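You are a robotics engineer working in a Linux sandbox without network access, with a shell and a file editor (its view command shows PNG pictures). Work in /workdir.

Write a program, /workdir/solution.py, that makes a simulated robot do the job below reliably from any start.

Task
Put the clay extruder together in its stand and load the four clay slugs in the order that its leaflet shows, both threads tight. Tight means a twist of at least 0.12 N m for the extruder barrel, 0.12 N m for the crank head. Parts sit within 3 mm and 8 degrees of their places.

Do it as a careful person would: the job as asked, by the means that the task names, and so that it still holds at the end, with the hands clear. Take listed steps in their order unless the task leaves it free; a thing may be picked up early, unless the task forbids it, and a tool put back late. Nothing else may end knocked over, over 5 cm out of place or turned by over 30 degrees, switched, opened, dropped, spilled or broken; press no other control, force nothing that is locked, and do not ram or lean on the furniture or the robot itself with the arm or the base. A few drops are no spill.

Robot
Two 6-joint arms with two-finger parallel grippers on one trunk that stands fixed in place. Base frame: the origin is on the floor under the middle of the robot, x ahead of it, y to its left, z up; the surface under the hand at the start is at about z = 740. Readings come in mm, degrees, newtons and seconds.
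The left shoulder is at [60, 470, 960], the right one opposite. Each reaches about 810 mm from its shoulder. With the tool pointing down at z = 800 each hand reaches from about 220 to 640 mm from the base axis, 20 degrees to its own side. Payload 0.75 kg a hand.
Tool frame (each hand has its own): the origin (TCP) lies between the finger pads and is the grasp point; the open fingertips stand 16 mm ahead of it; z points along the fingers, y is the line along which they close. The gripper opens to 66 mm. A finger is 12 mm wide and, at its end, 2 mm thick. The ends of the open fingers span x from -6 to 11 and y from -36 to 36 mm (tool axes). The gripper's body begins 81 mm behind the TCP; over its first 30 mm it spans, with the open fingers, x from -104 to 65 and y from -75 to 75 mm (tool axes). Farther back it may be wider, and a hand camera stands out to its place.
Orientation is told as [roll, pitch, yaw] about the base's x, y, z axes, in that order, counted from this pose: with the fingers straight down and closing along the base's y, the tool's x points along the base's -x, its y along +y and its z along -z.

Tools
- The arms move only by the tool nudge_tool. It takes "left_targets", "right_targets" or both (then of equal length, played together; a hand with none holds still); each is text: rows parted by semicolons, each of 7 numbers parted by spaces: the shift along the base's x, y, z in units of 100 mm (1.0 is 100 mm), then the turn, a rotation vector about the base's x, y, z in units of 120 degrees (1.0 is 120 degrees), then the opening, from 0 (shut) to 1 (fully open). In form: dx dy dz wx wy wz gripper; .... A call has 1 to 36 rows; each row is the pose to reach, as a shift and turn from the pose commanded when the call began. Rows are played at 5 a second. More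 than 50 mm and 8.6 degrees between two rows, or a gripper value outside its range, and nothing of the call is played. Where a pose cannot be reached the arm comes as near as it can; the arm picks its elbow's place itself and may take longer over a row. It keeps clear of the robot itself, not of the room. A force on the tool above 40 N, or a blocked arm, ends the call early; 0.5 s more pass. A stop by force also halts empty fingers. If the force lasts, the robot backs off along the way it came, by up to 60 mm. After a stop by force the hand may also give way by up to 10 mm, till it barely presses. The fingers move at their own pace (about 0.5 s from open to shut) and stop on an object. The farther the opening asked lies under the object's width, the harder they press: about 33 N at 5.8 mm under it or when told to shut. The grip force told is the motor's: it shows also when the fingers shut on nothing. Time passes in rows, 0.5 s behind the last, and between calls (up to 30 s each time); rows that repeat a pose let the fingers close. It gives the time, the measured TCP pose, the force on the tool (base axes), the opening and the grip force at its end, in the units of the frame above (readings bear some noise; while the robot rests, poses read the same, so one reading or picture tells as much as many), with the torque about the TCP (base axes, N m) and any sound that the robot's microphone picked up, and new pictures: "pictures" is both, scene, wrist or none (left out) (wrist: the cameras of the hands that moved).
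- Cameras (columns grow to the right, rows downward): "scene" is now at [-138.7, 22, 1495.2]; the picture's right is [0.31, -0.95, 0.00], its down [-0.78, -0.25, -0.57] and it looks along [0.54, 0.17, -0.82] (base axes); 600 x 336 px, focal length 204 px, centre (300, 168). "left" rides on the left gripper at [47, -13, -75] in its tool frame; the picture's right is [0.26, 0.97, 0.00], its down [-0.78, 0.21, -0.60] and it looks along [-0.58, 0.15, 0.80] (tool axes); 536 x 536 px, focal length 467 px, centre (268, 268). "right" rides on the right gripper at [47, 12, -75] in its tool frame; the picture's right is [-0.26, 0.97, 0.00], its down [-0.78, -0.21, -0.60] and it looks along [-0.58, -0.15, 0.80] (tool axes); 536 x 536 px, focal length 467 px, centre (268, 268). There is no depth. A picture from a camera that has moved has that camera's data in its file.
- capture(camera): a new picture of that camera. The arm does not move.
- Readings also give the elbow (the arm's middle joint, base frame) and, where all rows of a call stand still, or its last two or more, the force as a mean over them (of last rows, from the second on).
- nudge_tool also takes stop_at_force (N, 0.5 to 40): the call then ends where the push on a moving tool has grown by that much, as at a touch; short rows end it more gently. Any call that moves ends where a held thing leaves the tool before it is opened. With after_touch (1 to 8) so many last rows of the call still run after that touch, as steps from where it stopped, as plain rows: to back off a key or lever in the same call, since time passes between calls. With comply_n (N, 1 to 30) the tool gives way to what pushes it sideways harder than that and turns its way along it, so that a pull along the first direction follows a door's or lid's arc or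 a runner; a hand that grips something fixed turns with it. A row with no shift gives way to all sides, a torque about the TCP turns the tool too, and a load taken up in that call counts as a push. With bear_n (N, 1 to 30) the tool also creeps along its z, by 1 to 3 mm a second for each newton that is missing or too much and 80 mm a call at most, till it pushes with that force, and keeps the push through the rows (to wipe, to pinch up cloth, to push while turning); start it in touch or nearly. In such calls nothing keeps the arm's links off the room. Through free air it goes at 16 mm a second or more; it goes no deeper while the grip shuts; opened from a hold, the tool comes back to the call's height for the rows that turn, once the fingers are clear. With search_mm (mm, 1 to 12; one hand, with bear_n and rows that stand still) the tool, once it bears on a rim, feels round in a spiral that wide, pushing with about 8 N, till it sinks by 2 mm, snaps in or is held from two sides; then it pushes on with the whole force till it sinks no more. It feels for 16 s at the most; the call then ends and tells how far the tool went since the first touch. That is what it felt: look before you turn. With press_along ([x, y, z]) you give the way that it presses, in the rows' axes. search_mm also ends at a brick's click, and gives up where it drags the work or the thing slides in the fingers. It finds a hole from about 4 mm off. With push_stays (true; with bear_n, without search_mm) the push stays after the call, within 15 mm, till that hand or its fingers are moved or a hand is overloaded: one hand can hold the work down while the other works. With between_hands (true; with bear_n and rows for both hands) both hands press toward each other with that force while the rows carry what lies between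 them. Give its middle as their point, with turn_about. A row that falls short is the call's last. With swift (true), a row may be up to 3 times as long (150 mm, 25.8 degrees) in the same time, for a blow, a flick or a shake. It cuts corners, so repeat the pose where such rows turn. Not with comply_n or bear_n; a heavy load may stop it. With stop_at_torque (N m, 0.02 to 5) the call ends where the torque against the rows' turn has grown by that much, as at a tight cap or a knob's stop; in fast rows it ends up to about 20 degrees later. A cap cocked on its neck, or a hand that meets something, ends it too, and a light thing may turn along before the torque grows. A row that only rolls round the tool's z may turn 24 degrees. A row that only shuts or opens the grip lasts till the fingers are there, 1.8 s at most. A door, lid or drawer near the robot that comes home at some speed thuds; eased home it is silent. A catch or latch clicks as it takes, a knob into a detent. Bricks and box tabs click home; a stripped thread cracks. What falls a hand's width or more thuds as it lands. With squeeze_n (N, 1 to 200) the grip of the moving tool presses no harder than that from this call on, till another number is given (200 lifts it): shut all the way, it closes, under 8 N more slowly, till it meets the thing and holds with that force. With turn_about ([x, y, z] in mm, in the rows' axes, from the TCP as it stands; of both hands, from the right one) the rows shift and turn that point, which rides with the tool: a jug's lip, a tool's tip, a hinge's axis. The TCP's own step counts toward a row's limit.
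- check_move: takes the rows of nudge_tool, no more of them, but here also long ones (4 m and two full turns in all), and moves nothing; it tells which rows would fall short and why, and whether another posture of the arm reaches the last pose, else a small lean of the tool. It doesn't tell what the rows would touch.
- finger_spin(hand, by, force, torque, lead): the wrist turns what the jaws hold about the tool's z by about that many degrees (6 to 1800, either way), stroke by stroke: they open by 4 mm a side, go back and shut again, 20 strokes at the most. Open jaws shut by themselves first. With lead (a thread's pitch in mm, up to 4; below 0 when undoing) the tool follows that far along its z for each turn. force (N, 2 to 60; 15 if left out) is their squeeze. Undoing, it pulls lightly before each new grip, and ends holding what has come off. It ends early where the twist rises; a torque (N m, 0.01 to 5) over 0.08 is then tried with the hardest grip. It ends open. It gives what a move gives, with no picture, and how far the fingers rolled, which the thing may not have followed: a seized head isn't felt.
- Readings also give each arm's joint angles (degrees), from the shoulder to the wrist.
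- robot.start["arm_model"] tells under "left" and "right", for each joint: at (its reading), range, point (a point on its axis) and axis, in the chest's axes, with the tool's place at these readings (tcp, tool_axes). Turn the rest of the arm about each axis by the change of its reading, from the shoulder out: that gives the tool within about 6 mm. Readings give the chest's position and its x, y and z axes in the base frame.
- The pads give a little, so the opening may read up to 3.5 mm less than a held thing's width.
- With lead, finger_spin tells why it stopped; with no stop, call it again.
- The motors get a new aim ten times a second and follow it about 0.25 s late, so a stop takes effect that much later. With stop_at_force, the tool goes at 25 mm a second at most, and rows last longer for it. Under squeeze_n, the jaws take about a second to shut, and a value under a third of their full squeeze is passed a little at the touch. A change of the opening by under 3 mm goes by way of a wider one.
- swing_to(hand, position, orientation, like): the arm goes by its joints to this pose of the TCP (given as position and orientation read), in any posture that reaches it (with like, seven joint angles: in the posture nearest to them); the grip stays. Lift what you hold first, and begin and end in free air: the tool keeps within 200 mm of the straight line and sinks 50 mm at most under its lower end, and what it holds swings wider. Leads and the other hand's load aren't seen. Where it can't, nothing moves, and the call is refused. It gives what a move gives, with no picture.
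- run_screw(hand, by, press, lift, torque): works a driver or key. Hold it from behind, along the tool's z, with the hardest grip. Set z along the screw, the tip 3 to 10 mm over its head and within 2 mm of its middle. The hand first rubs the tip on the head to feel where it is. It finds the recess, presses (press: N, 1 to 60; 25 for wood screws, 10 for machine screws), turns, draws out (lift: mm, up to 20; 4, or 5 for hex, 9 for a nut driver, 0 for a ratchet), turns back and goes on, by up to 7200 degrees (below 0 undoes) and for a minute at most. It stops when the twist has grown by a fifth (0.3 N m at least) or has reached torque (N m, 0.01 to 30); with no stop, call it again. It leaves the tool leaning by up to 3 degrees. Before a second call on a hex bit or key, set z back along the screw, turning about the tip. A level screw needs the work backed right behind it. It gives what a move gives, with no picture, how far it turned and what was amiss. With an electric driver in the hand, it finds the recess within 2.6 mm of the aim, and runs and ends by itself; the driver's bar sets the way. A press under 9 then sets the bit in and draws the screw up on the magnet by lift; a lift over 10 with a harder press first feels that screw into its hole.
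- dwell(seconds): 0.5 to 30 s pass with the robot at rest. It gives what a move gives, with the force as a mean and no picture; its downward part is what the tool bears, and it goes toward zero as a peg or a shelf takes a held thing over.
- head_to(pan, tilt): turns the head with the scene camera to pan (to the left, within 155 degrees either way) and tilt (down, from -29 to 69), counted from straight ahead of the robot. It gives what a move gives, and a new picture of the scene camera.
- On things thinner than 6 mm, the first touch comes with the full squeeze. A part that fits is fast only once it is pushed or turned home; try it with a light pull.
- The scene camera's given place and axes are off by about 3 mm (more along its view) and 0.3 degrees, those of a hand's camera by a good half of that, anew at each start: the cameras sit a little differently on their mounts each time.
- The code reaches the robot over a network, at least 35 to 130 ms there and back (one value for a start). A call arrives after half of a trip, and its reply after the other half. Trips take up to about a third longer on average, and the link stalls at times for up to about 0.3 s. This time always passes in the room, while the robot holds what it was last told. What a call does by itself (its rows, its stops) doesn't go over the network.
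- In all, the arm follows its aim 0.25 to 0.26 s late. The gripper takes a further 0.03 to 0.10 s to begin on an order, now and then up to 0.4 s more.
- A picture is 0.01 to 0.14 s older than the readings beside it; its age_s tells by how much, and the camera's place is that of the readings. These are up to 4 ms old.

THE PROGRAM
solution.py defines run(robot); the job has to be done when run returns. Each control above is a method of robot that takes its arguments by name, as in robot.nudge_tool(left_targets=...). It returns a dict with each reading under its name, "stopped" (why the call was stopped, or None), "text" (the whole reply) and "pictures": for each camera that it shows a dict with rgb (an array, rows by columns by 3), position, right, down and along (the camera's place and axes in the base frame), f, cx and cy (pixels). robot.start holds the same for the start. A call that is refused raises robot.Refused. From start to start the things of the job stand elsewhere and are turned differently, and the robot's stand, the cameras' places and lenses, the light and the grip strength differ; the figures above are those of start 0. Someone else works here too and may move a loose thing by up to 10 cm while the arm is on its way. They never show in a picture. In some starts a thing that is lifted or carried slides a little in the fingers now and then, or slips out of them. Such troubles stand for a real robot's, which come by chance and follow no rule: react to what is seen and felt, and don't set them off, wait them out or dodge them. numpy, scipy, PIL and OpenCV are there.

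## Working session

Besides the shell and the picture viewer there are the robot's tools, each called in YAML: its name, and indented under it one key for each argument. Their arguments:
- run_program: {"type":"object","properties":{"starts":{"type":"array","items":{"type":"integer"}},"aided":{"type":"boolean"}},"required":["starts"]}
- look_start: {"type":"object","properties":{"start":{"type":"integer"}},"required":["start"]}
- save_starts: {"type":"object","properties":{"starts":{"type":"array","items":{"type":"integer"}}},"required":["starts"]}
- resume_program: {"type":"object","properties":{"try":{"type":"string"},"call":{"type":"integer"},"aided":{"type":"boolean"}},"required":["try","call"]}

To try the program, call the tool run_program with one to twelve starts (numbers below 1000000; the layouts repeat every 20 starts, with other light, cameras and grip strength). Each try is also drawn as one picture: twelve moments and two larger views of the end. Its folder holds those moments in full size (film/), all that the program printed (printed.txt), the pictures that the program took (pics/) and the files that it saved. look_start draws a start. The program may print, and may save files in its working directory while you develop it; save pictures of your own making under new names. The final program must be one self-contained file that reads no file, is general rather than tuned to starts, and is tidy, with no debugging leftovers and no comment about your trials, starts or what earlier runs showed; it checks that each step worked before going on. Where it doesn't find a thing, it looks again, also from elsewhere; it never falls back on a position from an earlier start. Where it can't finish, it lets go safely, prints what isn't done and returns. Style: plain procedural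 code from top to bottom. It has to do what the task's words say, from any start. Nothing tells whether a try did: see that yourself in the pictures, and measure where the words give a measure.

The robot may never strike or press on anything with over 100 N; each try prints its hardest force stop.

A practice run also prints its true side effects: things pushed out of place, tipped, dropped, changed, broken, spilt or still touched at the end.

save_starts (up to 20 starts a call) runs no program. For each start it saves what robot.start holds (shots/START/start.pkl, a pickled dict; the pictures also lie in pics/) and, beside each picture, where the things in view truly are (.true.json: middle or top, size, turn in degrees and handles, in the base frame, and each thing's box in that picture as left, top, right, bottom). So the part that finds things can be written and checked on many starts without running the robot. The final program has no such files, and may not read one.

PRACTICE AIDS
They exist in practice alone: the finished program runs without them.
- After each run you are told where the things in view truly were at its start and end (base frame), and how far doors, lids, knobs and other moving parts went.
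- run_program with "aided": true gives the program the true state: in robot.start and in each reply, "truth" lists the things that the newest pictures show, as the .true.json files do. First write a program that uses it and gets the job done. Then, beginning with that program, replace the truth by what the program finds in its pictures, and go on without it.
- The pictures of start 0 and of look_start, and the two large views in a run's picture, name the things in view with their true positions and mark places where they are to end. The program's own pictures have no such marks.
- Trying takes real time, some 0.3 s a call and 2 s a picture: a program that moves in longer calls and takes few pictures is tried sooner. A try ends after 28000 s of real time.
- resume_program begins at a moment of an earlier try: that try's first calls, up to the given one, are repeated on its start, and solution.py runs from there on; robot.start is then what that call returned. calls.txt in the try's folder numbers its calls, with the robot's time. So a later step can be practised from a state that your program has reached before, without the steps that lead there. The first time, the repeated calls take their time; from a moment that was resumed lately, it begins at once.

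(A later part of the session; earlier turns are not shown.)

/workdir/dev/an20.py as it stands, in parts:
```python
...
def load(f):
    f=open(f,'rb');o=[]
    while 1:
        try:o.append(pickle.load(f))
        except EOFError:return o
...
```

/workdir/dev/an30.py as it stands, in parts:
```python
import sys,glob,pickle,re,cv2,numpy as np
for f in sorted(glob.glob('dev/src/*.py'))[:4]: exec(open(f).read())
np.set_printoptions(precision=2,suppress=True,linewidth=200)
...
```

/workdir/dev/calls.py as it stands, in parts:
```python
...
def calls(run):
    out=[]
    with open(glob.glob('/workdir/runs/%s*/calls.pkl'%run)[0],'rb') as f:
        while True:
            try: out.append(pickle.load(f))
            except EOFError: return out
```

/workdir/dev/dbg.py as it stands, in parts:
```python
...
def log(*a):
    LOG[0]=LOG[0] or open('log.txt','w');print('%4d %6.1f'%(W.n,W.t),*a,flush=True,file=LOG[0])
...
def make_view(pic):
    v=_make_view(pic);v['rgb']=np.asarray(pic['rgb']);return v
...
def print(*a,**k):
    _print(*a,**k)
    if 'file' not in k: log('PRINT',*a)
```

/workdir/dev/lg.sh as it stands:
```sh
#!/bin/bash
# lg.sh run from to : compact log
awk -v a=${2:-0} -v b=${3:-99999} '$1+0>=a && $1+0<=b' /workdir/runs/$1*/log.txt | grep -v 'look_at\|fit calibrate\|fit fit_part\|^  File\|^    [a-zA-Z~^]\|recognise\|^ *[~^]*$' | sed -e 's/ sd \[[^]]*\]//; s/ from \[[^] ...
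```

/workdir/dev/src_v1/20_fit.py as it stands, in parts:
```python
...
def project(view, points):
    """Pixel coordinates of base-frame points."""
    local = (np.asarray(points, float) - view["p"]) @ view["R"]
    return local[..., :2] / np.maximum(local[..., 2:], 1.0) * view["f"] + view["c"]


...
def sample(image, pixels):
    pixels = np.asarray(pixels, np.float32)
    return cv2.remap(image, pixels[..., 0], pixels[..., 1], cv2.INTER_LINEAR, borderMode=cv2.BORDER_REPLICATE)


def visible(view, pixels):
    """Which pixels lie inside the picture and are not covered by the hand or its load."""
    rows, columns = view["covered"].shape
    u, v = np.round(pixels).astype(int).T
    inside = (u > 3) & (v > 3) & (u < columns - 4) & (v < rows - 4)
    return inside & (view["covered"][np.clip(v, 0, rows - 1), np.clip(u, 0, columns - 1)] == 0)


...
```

View /workdir/view/tmp.png

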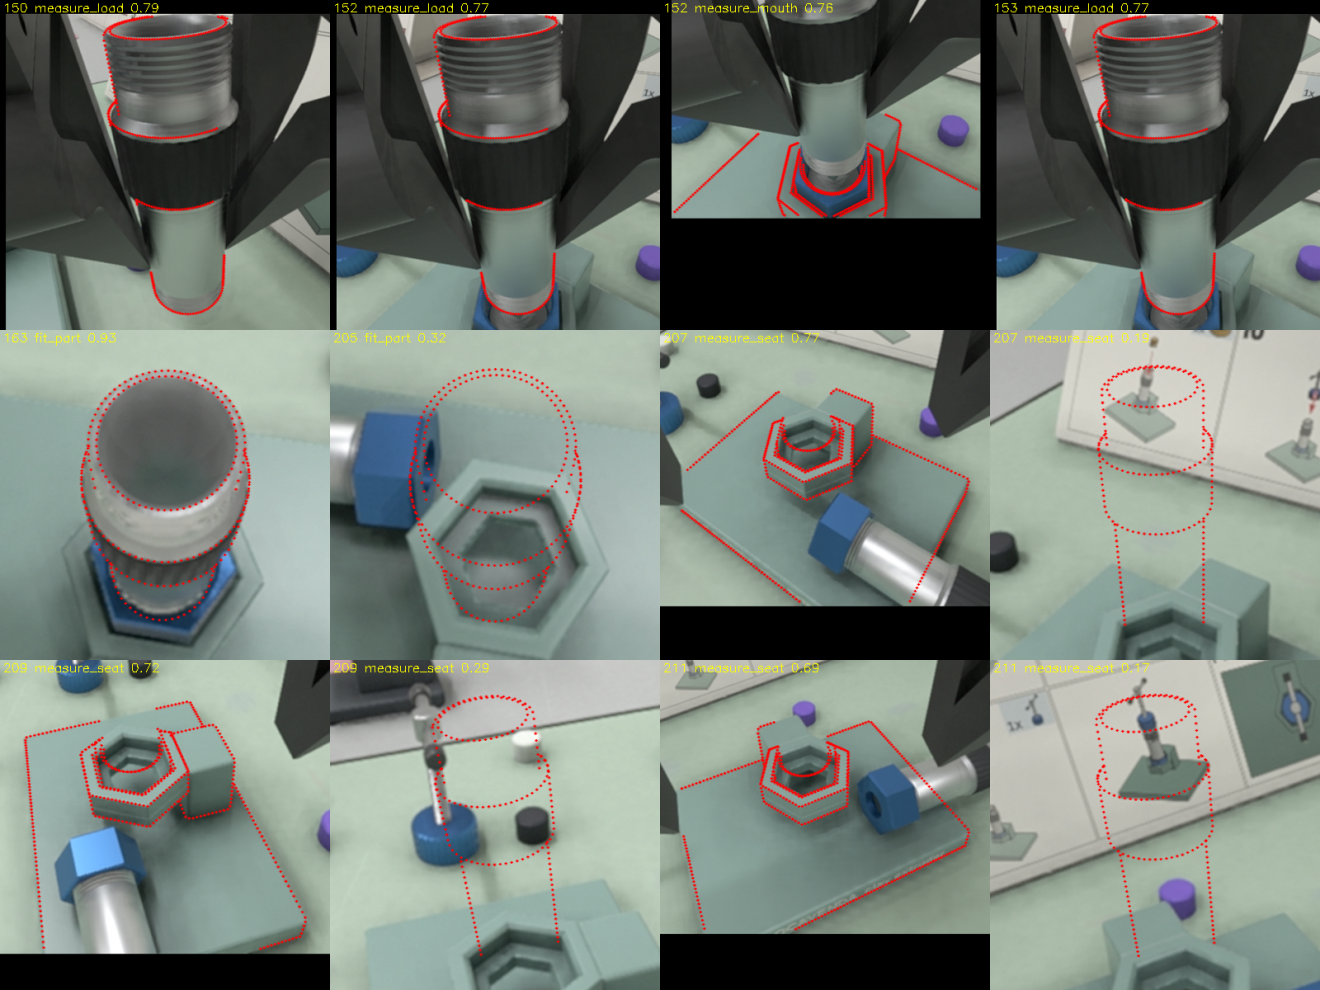

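```bash
cd /workdir && cat > dev/cl.py <<'EOF'
import pickle,numpy as np,sys,glob
np.set_printoptions(precision=1,suppress=True,linewidth=200,floatmode='fixed')
from scipy.spatial.transform import Rotation
f=open(glob.glob('/workdir/runs/%s*/calls.pkl'%sys.argv[1])[0],'rb');a,b=int(sys.argv[2]),int(sys.argv[3])
while True:
    try:c=pickle.load(f)
    except EOFError:break
    if a<=c['n']<=b: print(c['n'],c['side'][0],c['rows'],c['true'][1],'z',(np.degrees(c['true'][0][:2,2])),'aimz %.0f'%c['aim'][1][2],'qr',c['qr'],'lag',c['qc']-c['qr'],'Fz %.0f'%c['F'][2],c['op'],(c['stopped'] or '')[:30])
EOF
python3 dev/cl.py 022_start137 173 201; grep -h ' stroke ' runs/022_start1{21,26,27,28,32}/log.txt | cut -c1-100
```

```text
173 r 2 [427.2 -15.9 862.3] z [-0.2 -0.2] aimz 877 qr [  52.2  -21.3   23.5   -3.4   88.7 -151.0] lag [ 0.1 -1.1 -1.1  0.0  0.1  0.2] Fz 0 26.9 
174 r 3 [427.4 -14.8 861.8] z [-0.6 -0.2] aimz 850 qr [  52.2  -20.3   21.9   -3.1   89.7 -143.2] lag [ 0.0  0.9  0.0  0.1 -0.2  0.4] Fz 9 26.9 
175 r 3 [427.1 -15.1 861.5] z [-0.4  0.0] aimz 873 qr [  52.2  -21.0   23.2   -3.1   88.7 -131.1] lag [ 0.0 -1.3 -0.3  0.1  0.1  0.4] Fz 6 26.6 
176 r 3 [427.1 -15.2 861.6] z [-0.4  0.1] aimz 873 qr [  52.2  -21.3   23.7   -3.1   88.3 -119.2] lag [-0.0 -1.1 -0.6  0.2  0.4  0.4] Fz 2 26.6 
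177 r 3 [427.1 -14.9 861.6] z [-0.3  0.2] aimz 873 qr [  52.2  -21.3   23.8   -3.1   88.2 -107.5] lag [-0.2 -1.2 -0.5  0.2  0.3  0.7] Fz 1 26.6 
178 r 3 [427.0 -14.8 861.7] z [-0.4  0.2] aimz 873 qr [ 52.2 -21.3  23.7  -3.0  88.3 -95.4] lag [-0.2 -1.3 -0.3  0.1  0.1  0.6] Fz -0 26.6 
179 r 3 [427.0 -14.7 861.8] z [-0.4  0.3] aimz 873 qr [ 52.2 -21.4  23.9  -2.9  88.1 -83.2] lag [-0.2 -1.3 -0.2  0.1  0.1  0.4] Fz -1 26.6 
180 r 3 [427.2 -14.6 861.4] z [-0.3  0.3] aimz 873 qr [ 52.2 -21.4  23.9  -3.0  88.0 -71.2] lag [-0.2 -1.4 -0.1  0.1  0.1  0.5] Fz 5 26.6 
181 r 3 [427.3 -14.5 861.4] z [-0.3  0.4] aimz 873 qr [ 52.1 -21.3  23.9  -2.9  88.0 -59.4] lag [-0.2 -1.5  0.2  0.1 -0.1  0.6] Fz 4 26.6 
182 r 3 [427.5 -14.5 861.4] z [-0.3  0.4] aimz 873 qr [ 52.1 -21.4  23.9  -2.9  87.9 -47.4] lag [-0.1 -1.6  0.4  0.0 -0.2  0.6] Fz 5 26.6 
183 r 3 [427.7 -14.5 861.4] z [-0.3  0.5] aimz 873 qr [ 52.1 -21.5  24.1  -2.9  87.7 -35.4] lag [-0.1 -1.6  0.3 -0.0 -0.1  0.7] Fz 6 26.6 
184 r 3 [427.6 -14.6 861.5] z [-0.1  0.4] aimz 873 qr [ 52.2 -21.5  24.2  -3.1  87.7 -22.9] lag [-0.2 -1.6  0.4 -0.1 -0.2  0.2] Fz 1 26.6 
185 r 3 [427.8 -14.7 861.8] z [-0.2  0.3] aimz 873 qr [ 52.1 -21.4  23.8  -3.1  88.0 -11.2] lag [-0.1 -1.8  0.9 -0.2 -0.6  0.5] Fz 0 26.6 
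186 r 3 [427.2 -15.4 861.8] z [-0.1  0.5] aimz 873 qr [ 52.2 -22.0  25.2  -3.1  87.2   0.8] lag [-0.1 -1.2 -0.4 -0.3  0.1  0.5] Fz 0 26.6 
187 r 3 [427.1 -15.2 862.8] z [0.2 0.3] aimz 873 qr [ 52.3 -22.0  24.9  -3.4  87.5  12.7] lag [ 0.1 -1.2 -0.1 -0.0 -0.2  0.6] Fz -0 26.6 
188 r 3 [426.9 -15.0 863.6] z [0.1 0.3] aimz 873 qr [ 52.3 -22.0  24.8  -3.4  87.6  25.0] lag [ 0.1 -1.2  0.1 -0.1 -0.3  0.4] Fz -0 26.6 
189 r 3 [426.9 -14.9 864.3] z [0.1 0.2] aimz 873 qr [ 52.3 -21.9  24.3  -3.4  87.9  36.8] lag [ 0.1 -1.3  0.4 -0.1 -0.6  0.6] Fz -3 26.6 
190 r 3 [428.6 -12.9 869.8] z [0.5 0.7] aimz 878 qr [ 52.3 -21.7  23.0  -3.4  88.5  48.9] lag [ 0.2 -1.5  0.7 -0.2 -1.1  0.5] Fz -4 26.6 
191 r 3 [429.1 -13.4 869.0] z [0.7 0.4] aimz 849 qr [ 52.3 -21.6  23.0  -3.7  88.5  61.0] lag [ 0.1  1.3  0.6  0.1 -0.5  0.4] Fz 14 26.6 
192 r 3 [429.1 -13.4 868.9] z [0.6 0.4] aimz 849 qr [ 52.3 -21.5  22.8  -3.6  88.7  73.1] lag [ 0.2  1.3  0.7 -0.0 -0.5  0.3] Fz 23 26.6 
193 r 3 [429.3 -13.5 868.8] z [0.7 0.4] aimz 849 qr [ 52.3 -21.6  23.0  -3.7  88.5  84.9] lag [ 0.2  1.5  0.3 -0.0 -0.2  0.5] Fz 20 26.6 
194 r 3 [429.3 -13.5 868.8] z [0.8 0.4] aimz 849 qr [ 52.3 -21.6  23.1  -3.7  88.4  96.8] lag [0.2 1.6 0.0 0.0 0.0 0.6] Fz 15 26.6 
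195 r 3 [429.4 -13.4 868.7] z [0.7 0.5] aimz 849 qr [ 52.3 -21.5  22.8  -3.6  88.6 109.0] lag [ 0.2  1.6  0.1 -0.1  0.0  0.4] Fz 13 26.6 
196 r 3 [429.4 -13.5 868.6] z [0.6 0.4] aimz 849 qr [ 52.3 -21.4  22.6  -3.6  88.7 120.9] lag [ 0.2  1.6  0.1 -0.1 -0.0  0.5] Fz 15 26.6 
197 r 3 [429.7 -13.4 868.7] z [0.5 0.2] aimz 849 qr [ 52.3 -21.0  21.7  -3.7  89.3 132.9] lag [ 0.2  1.3  0.8 -0.0 -0.5  0.6] Fz 14 26.6 
198 r 3 [429.7 -13.4 868.5] z [0.5 0.2] aimz 849 qr [ 52.3 -20.8  21.6  -3.7  89.5 144.9] lag [ 0.2  1.2  0.8  0.0 -0.5  0.6] Fz 20 26.6 
199 r 2 [429.6 -13.4 868.4] z [0.5 0.2] aimz 849 qr [ 52.3 -21.0  21.9  -3.7  89.3 153.0] lag [ 0.2  1.4  0.4  0.0 -0.2  0.4] Fz 22 26.6 
200 r 3 [430.4 -12.1 868.7] z [0.4 0.3] aimz 883 qr [ 52.3 -20.1  20.0  -3.6  90.2 153.1] lag [ 0.0 -1.7  0.2 -0.0 -0.4 -0.0] Fz 6 26.6 
201 r 2 [430.1 -12.4 869.2] z [0.3 0.2] aimz 883 qr [ 52.3 -20.0  19.9  -3.5  90.5 153.1] lag [ 0.0 -1.8  0.3 -0.1 -0.7  0.0] Fz -5 65.5 
 147  312.2   stroke 306 turned 304 dev [-1.3 -0.5 -3. ] [0.1 0.6 1.7] op 28.5
 182  366.9   stroke 306 turned 304 dev [-1.1 -0.7 -1.2] [0.4 0.3 2.4] op 28.7
 218  425.2   stroke 306 turned 304 dev [-0.6 -0.5 -1.4] [0.4 0.4 1. ] op 26.7
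 251  476.3   stroke 306 turned 170 dev [-0.3 -0.8 -1.7] [ 1.3  0.6 -0.1] op 26.9
 509  981.1   stroke 230 turned 228 dev [-0.1 -1.4 -1.6] [1.7 1.5 1.8] op 32.7
 536 1026.3   stroke 183 turned 180 dev [-1.8 -1.5 -3.5] [-0.  -0.4  0.5] op 32.1
 561 1069.5   stroke 184 turned 184 dev [-0.7 -0.1 -1.2] [0.1 1.2 3.1] op 33.0
 590 1117.4   stroke 180 turned 180 dev [ 0.  -0.2 -1. ] [0.9 0.9 0.3] op 32.8
 620 1166.4   stroke 180 turned 179 dev [ 0.  -0.6 -1. ] [2.3 1.1 0.7] op 32.8
 646 1210.2   stroke 181 turned 135 dev [-0.3 -1.3 -0.6] [ 0.9 -0.2  2.2] op 32.2
 128  266.4   stroke 144 turned 144 dev [-0.7  0.  -1.2] [ 0.3  1.  -0.3] op 26.7
 152  301.6   stroke 144 turned 144 dev [-0.9  0.3 -3.4] [ 0.9  1.6 -2.5] op 26.4
 175  337.0   stroke 144 turned 144 dev [-1.8 -1.1 -1.9] [-0.   0.2 -0.1] op 26.8
 203  380.8   stroke 144 turned 144 dev [-0.3 -1.3 -3.9] [ 0.4  0.1 -2.4] op 27.3
 226  415.6   stroke 144 turned 144 dev [-1.2 -1.3 -1.3] [ 0.3 -0.1 -0.3] op 28.6
 248  449.4   stroke 144 turned 144 dev [-0.7 -1.3 -1.4] [ 0.1  0.3 -0.3] op 28.8
 270  483.3   stroke 144 turned 144 dev [-0.  -1.4 -1.9] [ 0.5  0.  -0.4] op 28.1
 300  525.8   stroke 144 turned 98 dev [-1.3 -1.2 -2.6] [ 0.   0.  -1.7] op 26.8
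 314  550.7   stroke 148 turned 10 dev [-0.4  0.7 -4.2] [-0.2  0.9 -4.1] op 26.7
 525  983.3   stroke 74 turned 71 dev [-0.9 -0.7 -0.6] [-0.2 -0.1 -0.2] op 32.6
 536 1002.5   stroke 25 turned 24 dev [-0.  -0.6 -0.4] [ 0.4  0.1 -0.3] op 33.5
 559 1041.7   stroke 148 turned 148 dev [-1.3 -2.6 -4.3] [ 0.5 -0.2 -2.9] op 33.3
 573 1065.5   stroke 34 turned 32 dev [-0.9 -0.5 -0.3] [-0.1 -0.5 -0.2] op 33.1
 598 1107.0   stroke 148 turned 148 dev [-1.6 -2.4 -1.8] [ 0.   0.1 -0.2] op 33.2
 610 1128.7   stroke 35 turned 36 dev [ 0.2 -0.5 -0.2] [ 0.6 -0.3  0. ] op 32.8
 633 1167.7   stroke 148 turned 148 dev [-2.3 -0.2 -3.9] [ 0.1  1.1 -2.5] op 33.0
 644 1188.2   stroke 31 turned 28 dev [ 0.4 -0.4 -0.2] [ 0.7 -0.2 -0.1] op 32.9
 668 1228.5   stroke 148 turned 148 dev [-1.8 -2.  -1.5] [-0.1 -0.1 -0.2] op 33.2
 681 1251.8   stroke 39 turned 35 dev [-0.3 -0.5 -0.3] [-0.  -0.2 -0.1] op 33.1
 706 1293.7   stroke 148 turned 148 dev [-1.4 -2.1 -1.8] [-0.3  0.8 -0.1] op 33.3
 718 1316.3   stroke 35 turned 32 dev [ 0.  -0.8 -0.5] [ 0.7 -0.6 -0.4] op 33.0
 744 1357.5   stroke 148 turned 114 dev [-1.7 -0.5 -6.4] [-0.   1.1 -2.9] op 32.9
 167  347.4   stroke 306 turned 304 dev [-0.1 -0.9 -1.8] [ 1.8  1.5 -0.4] op 26.7
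 203  403.4   stroke 306 turned 304 dev [-0.3 -1.1 -3.9] [ 2.7  2.6 -0.1] op 26.5
 240  459.8   stroke 306 turned 303 dev [-1.2 -0.6 -4.7] [ 0.5  2.3 -0. ] op 26.7
 272  509.1   stroke 306 turned 158 dev [ 0.2 -0.4 -1.1] [ 1.3  0.6 -0.2] op 28.4
 516  970.8   stroke 153 turned 152 dev [ 0.3 -0.6 -2.7] [ 2.6  0.4 -0.1] op 32.3
 542 1014.8   stroke 182 turned 180 dev [-0.1 -0.3 -0.9] [ 0.8  0.  -0. ] op 32.6
 566 1056.0   stroke 182 turned 180 dev [-0.7 -0.  -0.5] [0.7 1.  0. ] op 32.7
 591 1099.0   stroke 183 turned 180 dev [-0.6 -1.  -1. ] [ 0.4  0.1 -0.1] op 32.7
 615 1139.4   stroke 183 turned 180 dev [ 0.1 -0.  -1. ] [2.  1.1 0.5] op 32.8
 639 1181.5   stroke 184 turned 184 dev [-0.6 -1.1 -1.3] [ 1.  -0.2 -0.3] op 32.7
 660 1218.3   stroke 180 turned 34 dev [ 0.2  0.1 -0.1] [0.4 0.5 0. ] op 32.2
 172  354.7   stroke 306 turned 304 dev [ -0.7  -0.7 -11. ] [ 0.4  2.5 -1.2] op 27.1
 208  411.1   stroke 306 turned 304 dev [-1.3 -0.7 -4. ] [1.2 1.9 2. ] op 27.1
 243  468.1   stroke 306 turned 304 dev [-1.4 -0.6 -8.3] [ 1.7  2.4 -0.3] op 25.2
 272  516.0   stroke 306 turned 130 dev [-0.  -0.3 -7. ] [ 0.4  0.5 -0.1] op 25.5
 157  330.3   stroke 306 turned 304 dev [-1.  -2.2 -7.2] [ 2.2  2.7 -0.1] op 26.6
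 194  389.9   stroke 306 turned 304 dev [-2.5 -1.4 -5.2] [ 1.5  2.8 -0. ] op 26.7
 230  446.6   stroke 306 turned 304 dev [-1.5 -1.1 -6.7] [0.6 2.8 0.1] op 26.7
 260  495.0   stroke 306 turned 130 dev [-0.2 -1.1 -2.9] [ 0.5 -0.1  0. ] op 27.3
```

```bash
cd /workdir && W=200 dev/lg.sh 022_start128 300 375 | head -60; echo; W=200 dev/lg.sh 022_start132 270 380 | grep -v travel | head -40; W=200 dev/lg.sh 022_start132 560 590 | grep -v travel | head -20
```

```text
 303 586.3 down 0:-0.2,0.3,6.1 0:0.6,1.0,6.7 0.5:0.0,0.5,1.3 0.5:0.1,0.2,0.9 1:0.3,0.4,0.8
 303 586.3 lower right purple R[-0.6 0.4 115.4] [371.9 -16.5 874.2] -> True
 305 588.9 fingers 66.0 -> 65.6 0.1
 306 590.8 rise 32 [0.4 0.6 33.2]
 306 590.8 check_inside right purple
 307 597.3 travel right 6s miss [0.1 -0.4 0.6]
 308 598.1 fit measure_mouth share 0.93 n 690 p [371.4 -16.6 873.7] r [-0. -0.2 -0.3]
 308 598.1 measure_mouth -> (R[-0. -0.2 -0.3] [372.3 -17.1 873.9])
 308 598.1 rings 0.42 000000000000002232323333333333232433332210
 308 598.1 CHECKPOINT white
 309 603.9 travel right 6s miss [1.3 -0.5 -1.]
 310 605.1 locate white
 311 608.3 travel left 3s miss [-0.5 -0.1 2.2]
 312 609.2 slug_colour [349.6 297. 739.7] -> white
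 312 609.2 plan white -> {score=-1.79 comfort=-0.29 arm=left tilt=12 pick_yaw=-10.82 put_yaw=-57.32}
 312 609.2 pick left white -10.82 12
 313 617.9 STOP nudge_tool stopped in row 11 (left hand): the force on the tool passed its limit at 40 N (the readings are from after the stop); the commanded pose is now the measured one
 313 617.9 TEXT nudge_tool stopped in row 11 (left hand): the force on the tool passed its limit at 40 N (the readings are from after the stop); the commanded pose is now the measured one
 314 618.7 pick TROUBLE the left arm was stopped: stopped in row 11 (left hand): the force on the tool passed its limit at 40 N (the readings are from after the stop); the commanded pose is now the me
 314 618.7 PRINT white: the left arm was stopped: stopped in row 11 (left hand): the force on the tool passed its limit at 40 N (the readings are from after the stop); the commanded pose is now the me
 314 618.7 recover 
 316 621.0 fingers 66.0 -> 65.5 0.1
 317 623.6 rise 70 [0.7 -0.4 71.5]
 318 626.6 travel left 3s miss [0.3 -0.1 -1.7]
 319 627.7 locate white
 320 631.0 travel left 3s miss [1.6 -1.6 2.3]
 322 634.5 travel left 3s miss [-0.2 1. 0.]
 323 635.3 slug_colour [388.4 346.2 740.7] -> white
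 324 638.1 travel left 3s miss [-1.2 0.3 0.7]
 326 644.1 travel left 5s miss [-0.5 0. -0.2]
 327 644.9 slug_colour [287.5 267.2 737.9] -> white
 327 644.9 slug_colour [367.9 273.2 739.2] -> white
 327 644.9 slug_colour [323.3 274.2 739.6] -> white
 328 649.4 travel left 4s miss [-0.3 -0.5 -0.6]
 329 650.2 slug_colour [350.3 316. 739.7] -> white
 330 653.1 travel left 3s miss [1.8 -1.4 -2.5]
 331 654.0 slug_colour [342.5 297.5 740.4] -> white
 332 657.4 travel left 3s miss [-1. 0.5 -2.1]
 333 662.6 travel right 5s miss [1.6 -1.4 -0.4]
 335 666.6 travel right 3s miss [-0.6 1. -0.7]
 337 670.2 travel right 3s miss [0. 0.2 -0.2]
 339 676.3 travel right 5s miss [1.4 0.3 -0.2]
 340 680.3 travel left 4s miss [-0.7 -1.2 0.7]
 342 684.5 travel left 3s miss [0.5 1.7 0.5]
 344 688.4 travel left 3s miss [1. -0.8 -0.4]
 346 693.8 travel left 5s miss [2.1 0.3 0.1]
 347 697.8 travel right 4s miss [1.2 -0.1 -0.3]
 349 701.7 travel right 3s miss [0. 1.8 -0.6]
 351 705.6 travel right 3s miss [0.1 0.1 -1.]
 353 710.7 travel right 4s miss [-0.1 -0.9 -2.2]
 354 713.8 travel left 3s miss [0.4 1.4 1.1]
 356 717.8 travel left 3s miss [-0.5 -0.6 1.3]
 358 721.7 travel left 3s miss [0.5 -0.2 1.5]
 360 726.5 travel left 4s miss [1.1 -0.5 1.5]
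 361 729.7 travel right 3s miss [-1.6 -1.8 -0.7]
 363 733.5 travel right 3s miss [1.3 -1.4 -2.6]
 365 737.2 travel right 3s miss [0.9 0.3 0.9]
 366 738.0 plan white -> {score=-2.33 comfort=-0.83 arm=left tilt=12 pick_yaw=-51.38 put_yaw=-57.32}
 367 746.2 travel right 8s miss [0.8 -0.8 0.7]
 367 746.2 pick left white -51.38 12

 272 521.1 steer 2.5 4 0.6,-0.7,-14.7/0.3 -0.9,1.5,-1.0/0.4 
 273 522.3 steer 1.1 1.3 -0.9,1.5,-9.0/0.4 -1.1,0.1,0.1/0.2 
 274 524.4 fingers 0 -> 17.6 10.1
 275 526.0 rise 25 [1.1 -1.2 25.]
 276 526.8 fit measure_load share 0.98 n 89 p [4.3 -0.1 16.1] r [67.4 164.4 0.8]
 276 526.8 put_in left purple -51.36
 278 534.4 fit measure_load share 0.93 n 90 p [3.8 0.1 16.8] r [-67.7 -165.2 1.2]
 278 534.4 fit measure_mouth share 0.88 n 444 p [370.6 79.8 874.4] r [0.3 -0. -0.5]
 278 534.4 measure_mouth -> (R[0.3 -0. -0.5] [371.2 79.7 874.5])
 280 538.0 steer 2 3 -15.8,10.7,-4.7/3.8 -2.1,0.8,1.1/0.2 -1.0,1.1,-0.6/0.2 
 281 538.9 fit measure_load share 0.96 n 89 p [3.4 0.2 17.4] r [-65.4 -159.3 4.4]
 281 538.9 fingertip_room left -> 8.55
 285 544.2 steer 0.6 1.5 -2.8,3.0,-7.4/6.7 -1.7,1.5,-0.2/0.1 0.5,-0.7,2.2/0.2 0.7,-0.7,1.7/0.3 0.4,-0.3,0.2/0.2 
 285 544.2 fingertip_room left -> 8.55
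 292 554.4 down 0:-1.0,0.6,6.0 0:0.3,-0.3,4.1 0:-0.6,0.0,2.5 0:-0.3,-0.1,2.4 0.5:-0.4,-0.5,1.5 0.5:-0.8,0.2,1.0 1:-0.6,0.8,-0.4
 292 554.4 lower left purple R[0.2 0.1 -51.4] [371.2 79.7 874.5] -> True
 294 557.0 fingers 66.0 -> 65.4 0.0
 295 558.8 rise 32 [-0.5 0.6 33.5]
 295 558.8 check_inside left purple
 297 562.9 fit measure_mouth share 0.96 n 666 p [370.3 80.3 874.5] r [-0. -0.1 -0.6]
 297 562.9 measure_mouth -> (R[-0. -0.1 -0.6] [371.1 80.1 874.5])
 297 562.9 rings 0.59 000000000000000055554201223322234444444332
 297 562.9 CHECKPOINT white
 299 569.4 locate white
 324 623.5 slug_colour [194. 126. 739.9] -> white
 331 644.0 slug_colour [332.2 460.5 741.2] -> white
 342 668.3 locate TROUBLE the white was not found
 342 668.3 PRINT white: the white was not found
 342 668.3 recover 
 344 673.3 locate white
 369 726.6 slug_colour [193.8 126.2 740.1] -> white
 376 746.8 slug_colour [332.3 460.7 740.8] -> white
 380 755.6 slug_colour [370.3 393.4 740.5] -> white
 561 1172.2 slug_colour [193.6 125.1 740.5] -> white
 568 1192.5 slug_colour [332.1 457.4 741.2] -> white
 579 1216.0 plan white -> {score=-2.58 comfort=-1.08 arm=left tilt=12 pick_yaw=15.07 put_yaw=-51.36}
 580 1224.3 pick left white 15.07 12
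 581 1227.8 STOP nudge_tool stopped in row 13 (left hand): the force on the tool passed its limit at 40 N (the readings are from after the stop); the commanded pose is now the measured one
 581 1227.8 TEXT nudge_tool stopped in row 13 (left hand): the force on the tool passed its limit at 40 N (the readings are from after the stop); the commanded pose is now the measured one
 582 1228.6 pick TROUBLE the left arm was stopped: stopped in row 13 (left hand): the force on the tool passed its limit at 40 N (the readings are from after the stop); the commanded pose is now the m
 582 1228.6 PRINT white: the left arm was stopped: stopped in row 13 (left hand): the force on the tool passed its limit at 40 N (the readings are from after the stop); the commanded pose is now the m
 582 1228.6 recover 
 584 1230.9 fingers 66.0 -> 65.4 0.0
 585 1233.6 rise 70 [0.5 0.2 71.7]
 585 1233.6 PRINT Stopped, because the white could not be put in its place. Not done: white, pink, black, piston, crank.
 585 1233.6 recover 
```

```bash
cd /workdir && grep -h 'fit_part' runs/022_start132/log.txt | awk '$1>=299 && $1<=345 && $6>0.5' | cut -c1-100; grep -h 'fit_part' runs/022_start128/log.txt | awk '$1>=310 && $1<=366 && $6>0.58' | cut -c1-100; python3 - <<'EOF'
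import glob,cv2,numpy as np,pickle,json
T=[]
for r in ('022_start128','022_start132'):
    fs=sorted(glob.glob('/workdir/runs/%s/pics/*scene.png'%r),key=lambda f:int(f.split('/')[-1].split('_')[0]))
    f=[x for x in fs if int(x.split('/')[-1].split('_')[0])>298][0];print(f)
    im=cv2.imread(f);T.append(cv2.resize(im[40:260,130:470],None,fx=2.3,fy=2.3,interpolation=cv2.INTER_CUBIC))
a=np.hstack(T);T=[]
for r,n in (('022_start132',324),('022_start132',331),('022_start128',312)):
    v=pickle.load(open(sorted(glob.glob('/workdir/runs/%s/views/%04d_*'%(r,n)))[0],'rb'));T.append(cv2.resize(np.ascontiguousarray(v['rgb'][::-1,::-1,::-1]),(521,521)))
b=np.hstack(T);cv2.imwrite('/workdir/view/tmp.png',np.vstack([a[:,:1563],b]))
for s in (8,12):
    d=glob.glob('/workdir/shots/%d/**/*scene.true.json'%s,recursive=True)
    print(d)
EOF
```

```text
 305  580.4   fit fit_part share 0.51 n 56 p [347.7 388.8 739.9] r [0. 0. 0.] sd [1.1 0.3 2.1 0.5 0.
 307  585.8   fit fit_part share 0.52 n 33 p [ 514.3 -250.7  739.2] r [ 0. -0. -0.] sd [1.2 4.1 2.1 
 309  590.0   fit fit_part share 0.51 n 29 p [ 510.4 -232.4  738. ] r [ 0. -0. -0.] sd [2.5 3.8 2.1 
 315  602.5   fit fit_part share 0.57 n 33 p [504.3 -49.  742.1] r [-0. -0.  0.] sd [2.7 3.3 2.1 0.5
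 317  606.3   fit fit_part share 0.58 n 38 p [256.3 -61.7 737.9] r [-0.  0. -0.] sd [1.1 3.3 2.2 0.5
 324  623.5   fit fit_part share 0.90 n 44 p [194.  126.  739.9] r [ 0. -0.  0.] sd [0.4 2.4 2.1 0.5
 327  633.7   fit fit_part share 0.54 n 39 p [256.  -62.2 738.7] r [ 0. -0.  0.] sd [1.2 2.5 2.2 0.5
 331  644.0   fit fit_part share 0.84 n 46 p [332.2 460.5 741.2] r [ 0. -0.  0.] sd [0.6 1.8 2.1 0.5
 335  653.2   fit fit_part share 0.54 n 41 p [369.  393.6 740.3] r [-0.  0.  0.] sd [2.3 0.3 2.2 0.5
 335  653.2   fit fit_part share 0.51 n 37 p [439.2 395.  741.2] r [-0. -0. -0.] sd [3.2 0.4 2.3 0.5
 335  653.2   fit fit_part share 0.58 n 41 p [369.8 393.6 739.8] r [ 0. -0.  0.] sd [2.3 0.3 2.2 0.5
 342  668.3   fit fit_part share 0.57 n 35 p [ 501.4 -108.9  740.6] r [-0.  0.  0.] sd [3.3 1.7 2.2 
 312  609.2   fit fit_part share 0.81 n 52 p [349.6 297.  739.7] r [0. 0. 0.] sd [1.3 0.6 2.  0.5 0.
 323  635.3   fit fit_part share 0.66 n 50 p [388.4 346.2 740.7] r [ 0.  0. -0.] sd [1.6 0.3 2.1 0.5
 327  644.9   fit fit_part share 0.91 n 48 p [287.5 267.2 737.9] r [-0.  -0.1  0. ] sd [1.1 1.7 2.1 
 327  644.9   fit fit_part share 0.64 n 48 p [367.9 273.2 739.2] r [-0.  0. -0.] sd [0.5 1.8 2.2 0.5
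 327  644.9   fit fit_part share 0.69 n 48 p [323.3 274.2 739.6] r [-0.  0.  0.] sd [0.8 1.7 2.1 0.5
 329  650.2   fit fit_part share 0.84 n 50 p [350.3 316.  739.7] r [ 0.1 -0.  -0. ] sd [1.4 0.2 2.1 
 331  654.0   fit fit_part share 0.78 n 55 p [342.5 297.5 740.4] r [-0. -0. -0.] sd [1.  0.5 2.  0.5
/workdir/runs/022_start128/pics/321_scene.png
/workdir/runs/022_start132/pics/306_scene.png
['/workdir/shots/8/pics/000_scene.true.json']
['/workdir/shots/12/pics/000_scene.true.json']
```

View /workdir/view/tmp.png

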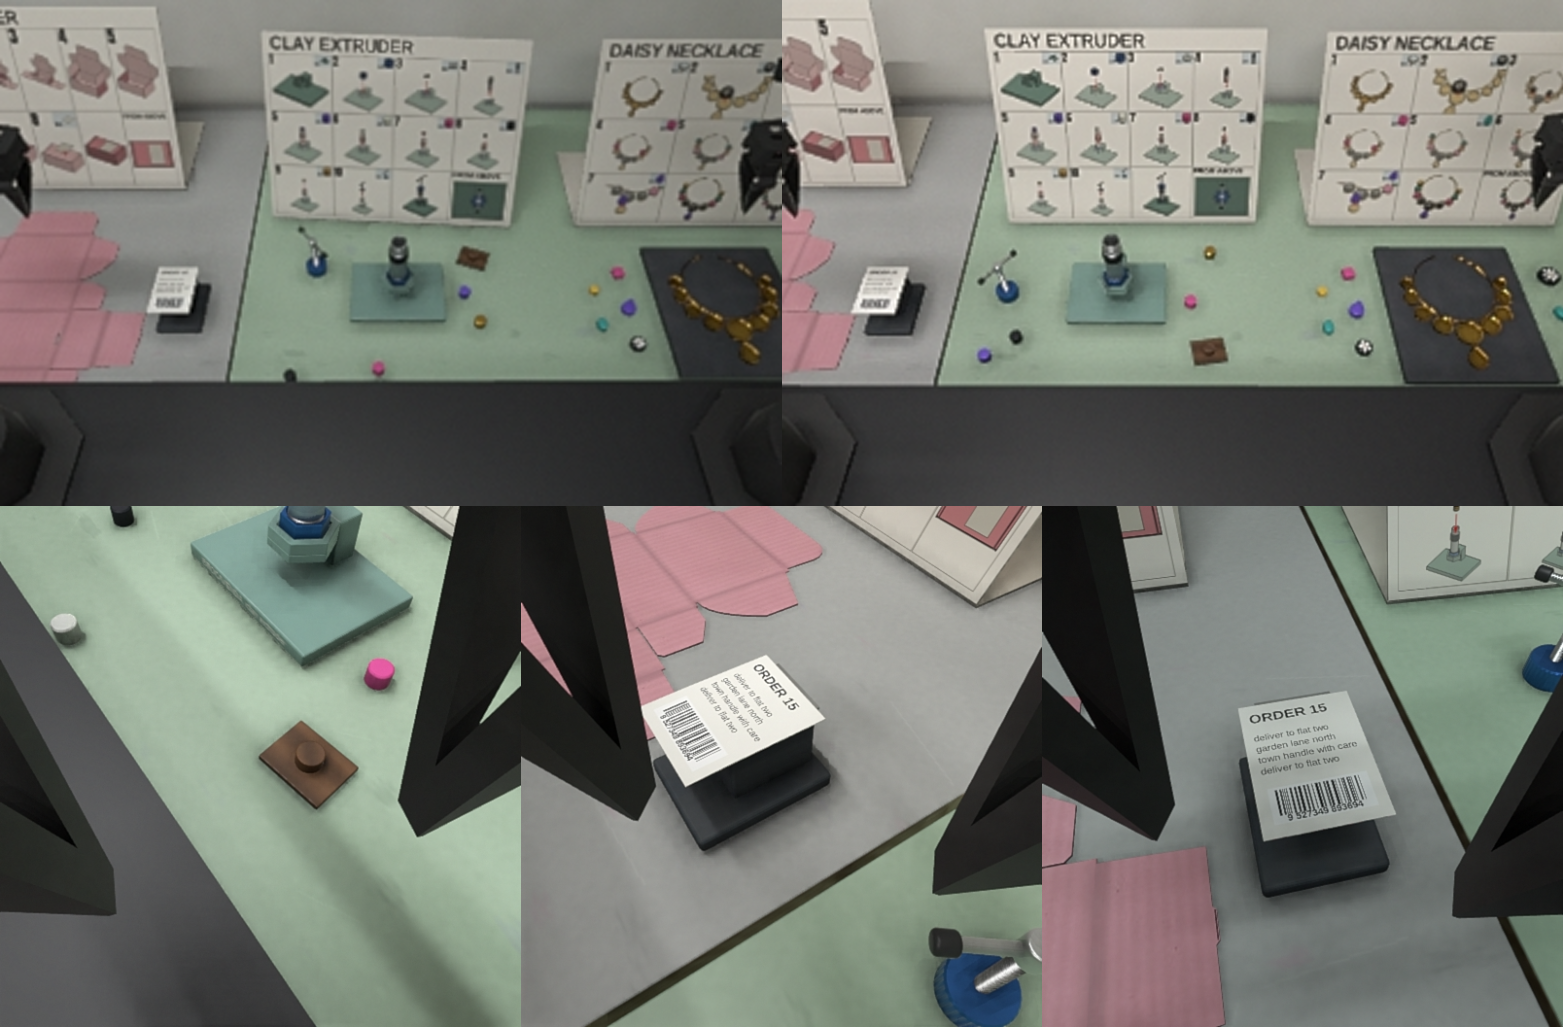

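```bash
cd /workdir && awk '$1>=322 && $1<=328' runs/022_start132/log.txt | cut -c1-130; python3 - <<'EOF'
import glob,cv2,numpy as np,pickle,json
T=[]
fs=sorted(glob.glob('/workdir/runs/022_start128/pics/*.png'),key=lambda f:int(f.split('/')[-1].split('_')[0]))
fs=[f for f in fs if 335<int(f.split('/')[-1].split('_')[0])<395 and 'scene' not in f]
for f in fs:
    im=cv2.resize(np.ascontiguousarray(cv2.imread(f)[::-1,::-1]),(250,250),interpolation=cv2.INTER_AREA);cv2.putText(im,f.split('/')[-1],(3,14),0,.5,(0,255,255));T.append(im)
while len(T)%6:T.append(T[0]*0)
cv2.imwrite('/workdir/view/tmp.png',np.vstack([np.hstack(T[k:k+6]) for k in range(0,len(T),6)]))
EOF
```

```text
 322  619.7   fit fit_part share 0.30 n 69 p [263.9 -96.9 740.3] r [-0.  0. -0.] sd [0.3 0.8 2.4 0.5 0.5 0. ] from [ 262. -106.  7
 322  619.7   fit fit_part share 0.14 n 53 p [301.9   8.8 740.5] r [-0. -0. -0.] sd [0.8 1.9 2.4 0.5 0.5 0. ] from [292. -16. 740.
 322  619.7 look_at  right [221.7 -69.9 747. ]
 323  622.7   travel right 3s miss [0.6 2.7 2.3]
 324  623.5   fit fit_part share 0.90 n 44 p [194.  126.  739.9] r [ 0. -0.  0.] sd [0.4 2.4 2.1 0.5 0.5 0. ] from [196. 132. 740.
 324  623.5   fit fit_part share 0.23 n 34 p [466.2  92.9 738.9] r [ 0. -0. -0.] sd [3.1 2.6 2.3 0.5 0.5 0. ] from [474.  98. 740.
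 324  623.5   fit fit_part share 0.22 n 40 p [365.9 -47.7 739.9] r [-0. -0. -0.] sd [2.1 1.3 2.4 0.5 0.5 0. ] from [382. -38. 740.
 324  623.5   slug_colour   [194.  126.  739.9] -> white
 325  628.5   travel right 5s miss [-0.3 -0.1  0.4]
 325  628.5 look_at  left [194.  126.  747.5]
 326  632.9   travel left 4s miss [-0.8 -0.2 -0.4]
 327  633.7   fit fit_part share 0.13 n 27 p [432.8  14.9 739.2] r [-0. -0. -0.] sd [3.  2.5 2.3 0.5 0.5 0. ] from [440.  12. 740.
 327  633.7   fit fit_part share 0.03 n 54 p [308.8 202.7 739.9] r [-0. -0. -0.] sd [2.  0.8 2.4 0.5 0.5 0. ] from [328. 202. 740.
 327  633.7   fit fit_part share 0.54 n 39 p [256.  -62.2 738.7] r [ 0. -0.  0.] sd [1.2 2.5 2.2 0.5 0.5 0. ] from [262. -84. 740.
 327  633.7 look_at  left [481.7 380.1 747. ]
 328  638.2   travel left 4s miss [-0.5  0.8 -0.2]
```

View /workdir/view/tmp.png

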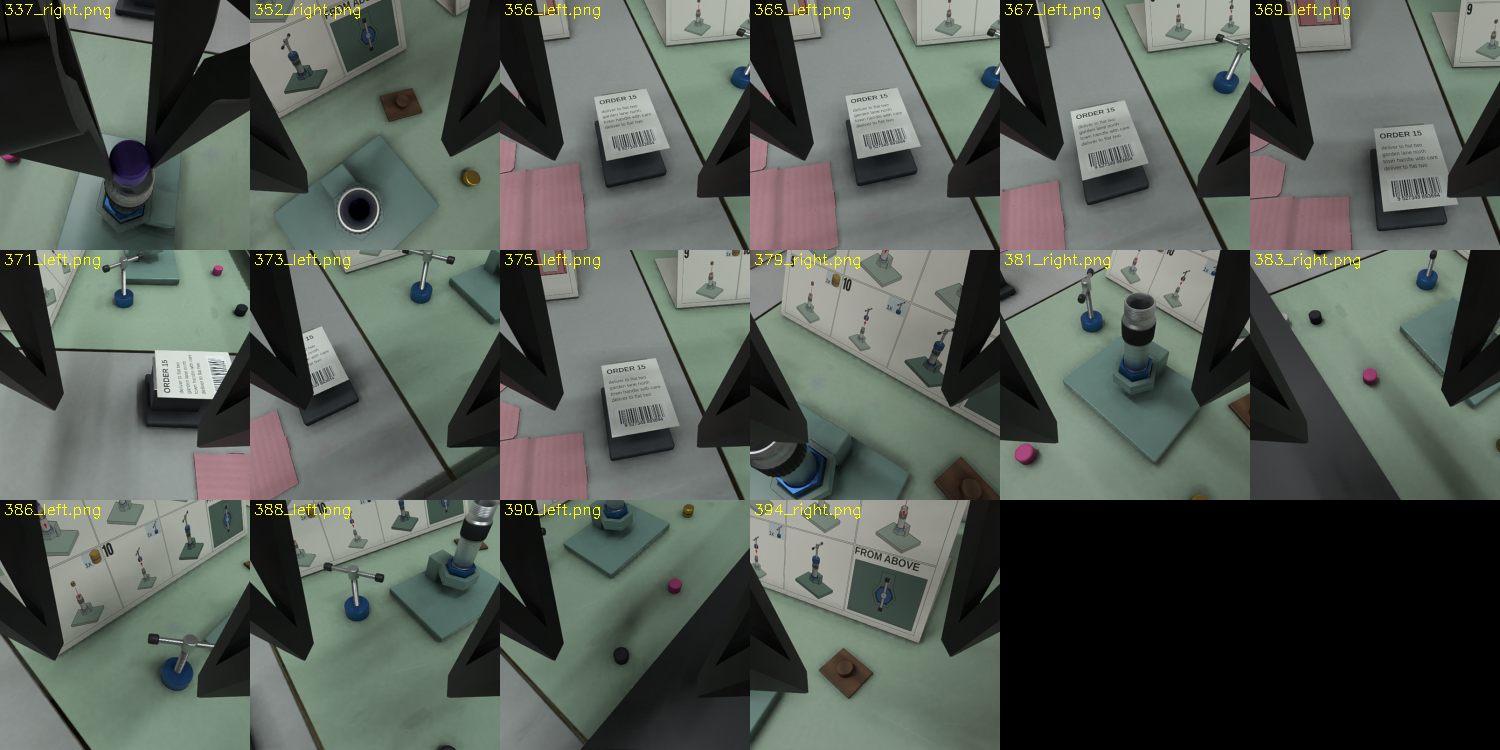

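```bash
cd /workdir && cat > dev/an31.py <<'EOF'
import sys,glob,pickle,json,cv2,numpy as np
for f in sorted(glob.glob('dev/src/*.py'))[:4]: exec(open(f).read())
np.set_printoptions(precision=1,suppress=True,linewidth=200)
def edge(v,rgb):
    g=np.log(rgb.astype(np.float32)+8);green=(g[...,1]-g[...,2]/2-g[...,0]/2)
    out=[]
    for y in range(-200,200,20):
        xs=np.arange(100,330,0.5);P=np.c_[xs,np.full(len(xs),y),np.full(len(xs),740)];px=project(v,P);ok=visible(v,px)
        s=sample(green,px[None])[0];b=sample(g.mean(2),px[None])[0]
        k=[i for i in range(12,len(xs)-12) if ok[i-12:i+12].all() and s[i-12:i-3].max()<0.05 and s[i+3:i+12].min()>0.08 and b[i-8]>3.6]
        if k: out.append(xs[int(np.mean(k))])
    return out
rows=[]
for r in ('022_start132','022_start128'):
  seen=set()
  for f in sorted(glob.glob('runs/%s/views/*.pkl'%r)):
    n=f.split('/')[-1][:4]
    if n in seen: continue
    seen.add(n);v=pickle.load(open(f,'rb'))
    if v.get('who')!='fit_part': continue
    e=edge(v,v['rgb'])
    if len(e)>2 and int(n)<400: print(r,n,v['p'],np.median(e),np.std(e).round(1),len(e));rows.append((v['p'][0],v['p'][2]-740,np.median(e)))
  f=sorted(glob.glob('runs/%s/pics/*scene.json'%r))[3];j=json.load(open(f));print(j.keys()) if r[-1]=='2' else 0
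  j['rgb']=cv2.imread(f[:-4]+'png')[...,::-1]
  for a,b in (('f','focal'),):pass
  try:
    v=make_view(j);e=edge(v,j['rgb']);print('scene',v['p'],e);rows.append((v['p'][0],v['p'][2]-740,np.median(e)))
  except Exception as ex: print(ex,{k:x for k,x in j.items() if k!='rgb'})
R=np.array(rows);A=np.c_[np.ones(len(R)),(R[:,2]-R[:,0])/R[:,1]];s=np.linalg.lstsq(A,R[:,2],rcond=None)[0];print('edge x,h',s,A@s-R[:,2])
EOF
python3 dev/an31.py
```

```text
022_start132 0069 [ 194.7 -125.9  990.6] 227.5 5.8 3
022_start132 0311 [153.4 162.  995.3] 184.5 15.6 19
022_start132 0317 [138.1 295.3 996.5] 196.0 42.2 11
022_start132 0322 [ 247.2 -154.5  979.2] 289.0 1.8 3
022_start132 0324 [ 154.4 -149.9  993. ] 182.0 19.9 18
022_start132 0327 [128.  209.  995.9] 199.25 13.6 20
022_start132 0342 [ 140.6 -283.7  996.4] 186.0 31.1 9
022_start132 0356 [153.6 161.9 995.8] 184.0 15.5 19
022_start132 0362 [140.7 295.8 995.7] 195.0 43.8 10
022_start132 0367 [ 248.4 -155.5  977.5] 289.5 2.1 3
022_start132 0369 [ 153.7 -148.3  993.3] 182.25 19.8 18
022_start132 0372 [128.8 208.3 995.7] 199.0 13.8 20
022_start132 0389 [ 141.1 -284.2  994.9] 186.0 27.0 9
dict_keys(['position', 'right', 'down', 'along', 'f', 'cx', 'cy', 'age_s'])
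scene [-135.8   -0.  1494.4] [np.float64(213.0), np.float64(213.0), np.float64(212.0), np.float64(212.0), np.float64(214.5), np.float64(214.5), np.float64(214.0), np.float64(213.5), np.float64(251.0), np.float64(213.5), np.float64(213.5), np.float64(214.0), np.float64(215.0), np.float64(214.0), np.float64(214.5), np.float64(215.0), np.float64(213.5), np.float64(215.0)]
022_start128 0327 [409.  456.5 981. ] 233.5 8.7 3
022_start128 0338 [157.  -97.9 996. ] 184.0 10.7 15
022_start128 0345 [150.6 207.2 996.7] 187.5 23.3 7
022_start128 0352 [ 145.3 -237.4  996.5] 189.5 7.9 14
022_start128 0359 [134.4 335.4 995. ] 199.0 7.9 3
022_start128 0380 [406.4 456.6 980.8] 233.5 8.7 3
022_start128 0397 [407.8 456.6 981.6] 232.5 8.9 3
scene [-133.6   -0.1 1490.8] [np.float64(214.5), np.float64(216.0), np.float64(215.0), np.float64(216.0), np.float64(216.0), np.float64(215.0), np.float64(215.0), np.float64(216.5), np.float64(215.0), np.float64(215.0), np.float64(215.5), np.float64(257.0), np.float64(216.0), np.float64(215.0), np.float64(216.0), np.float64(214.5), np.float64(215.5), np.float64(220.5), np.float64(215.0), np.float64(215.5)]
edge x,h [210.5 -24.2] [-20.2  23.    9.  -82.8  25.8   4.5  20.2  23.6  10.3 -83.2  25.5   4.8  20.2 -14.8  -5.4  23.9  19.5  16.8   5.3  -5.6  -4.4 -16.3]
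```

```bash
cd /workdir && ls runs/022_start128/film runs/022_start132/film | head -40; python3 - <<'EOF'
import json,glob
for s in range(20):
    pos={}
    for f in glob.glob('/workdir/shots/%d/pics/*.true.json'%s):
        j=json.load(open(f))
        things=j if isinstance(j,list) else j.get('things',j)
        for t in (things if isinstance(things,list) else [dict(v,name=k) for k,v in things.items()]):
            n=t.get('name','')
            if any(w in n for w in ('slug','piston','extruder nozzle','barrel','crank','die rest','extruder stand')): pos[n]=t.get('middle') or t.get('top')
    st=pos.get('extruder stand')
    print(s,st and [round(x) for x in st[:2]],len(pos),'minx',sorted((round(p[0]),round(p[1]),n.split()[0]) for n,p in pos.items())[:2],'missing',[k for k in ('purple','white','pink','black','piston','nozzle','barrel','crank','die rest') if not any(k in n for n in pos)])
EOF
```

```text
runs/022_start128/film:
00_0s.png
01_38s.png
02_83s.png
03_130s.png
04_174s.png
05_243s.png
06_339s.png
07_473s.png
08_597s.png
09_698s.png
10_801s.png
11_908s.png

runs/022_start132/film:
00_0s.png
01_52s.png
02_94s.png
03_155s.png
04_234s.png
05_327s.png
06_510s.png
07_634s.png
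08_747s.png
09_897s.png
10_1014s.png
11_1236s.pngTraceback (most recent call last):
  File "<stdin>", line 11, in <module>
  File "<stdin>", line 11, in <genexpr>
TypeError: 'NoneType' object is not subscriptable
```

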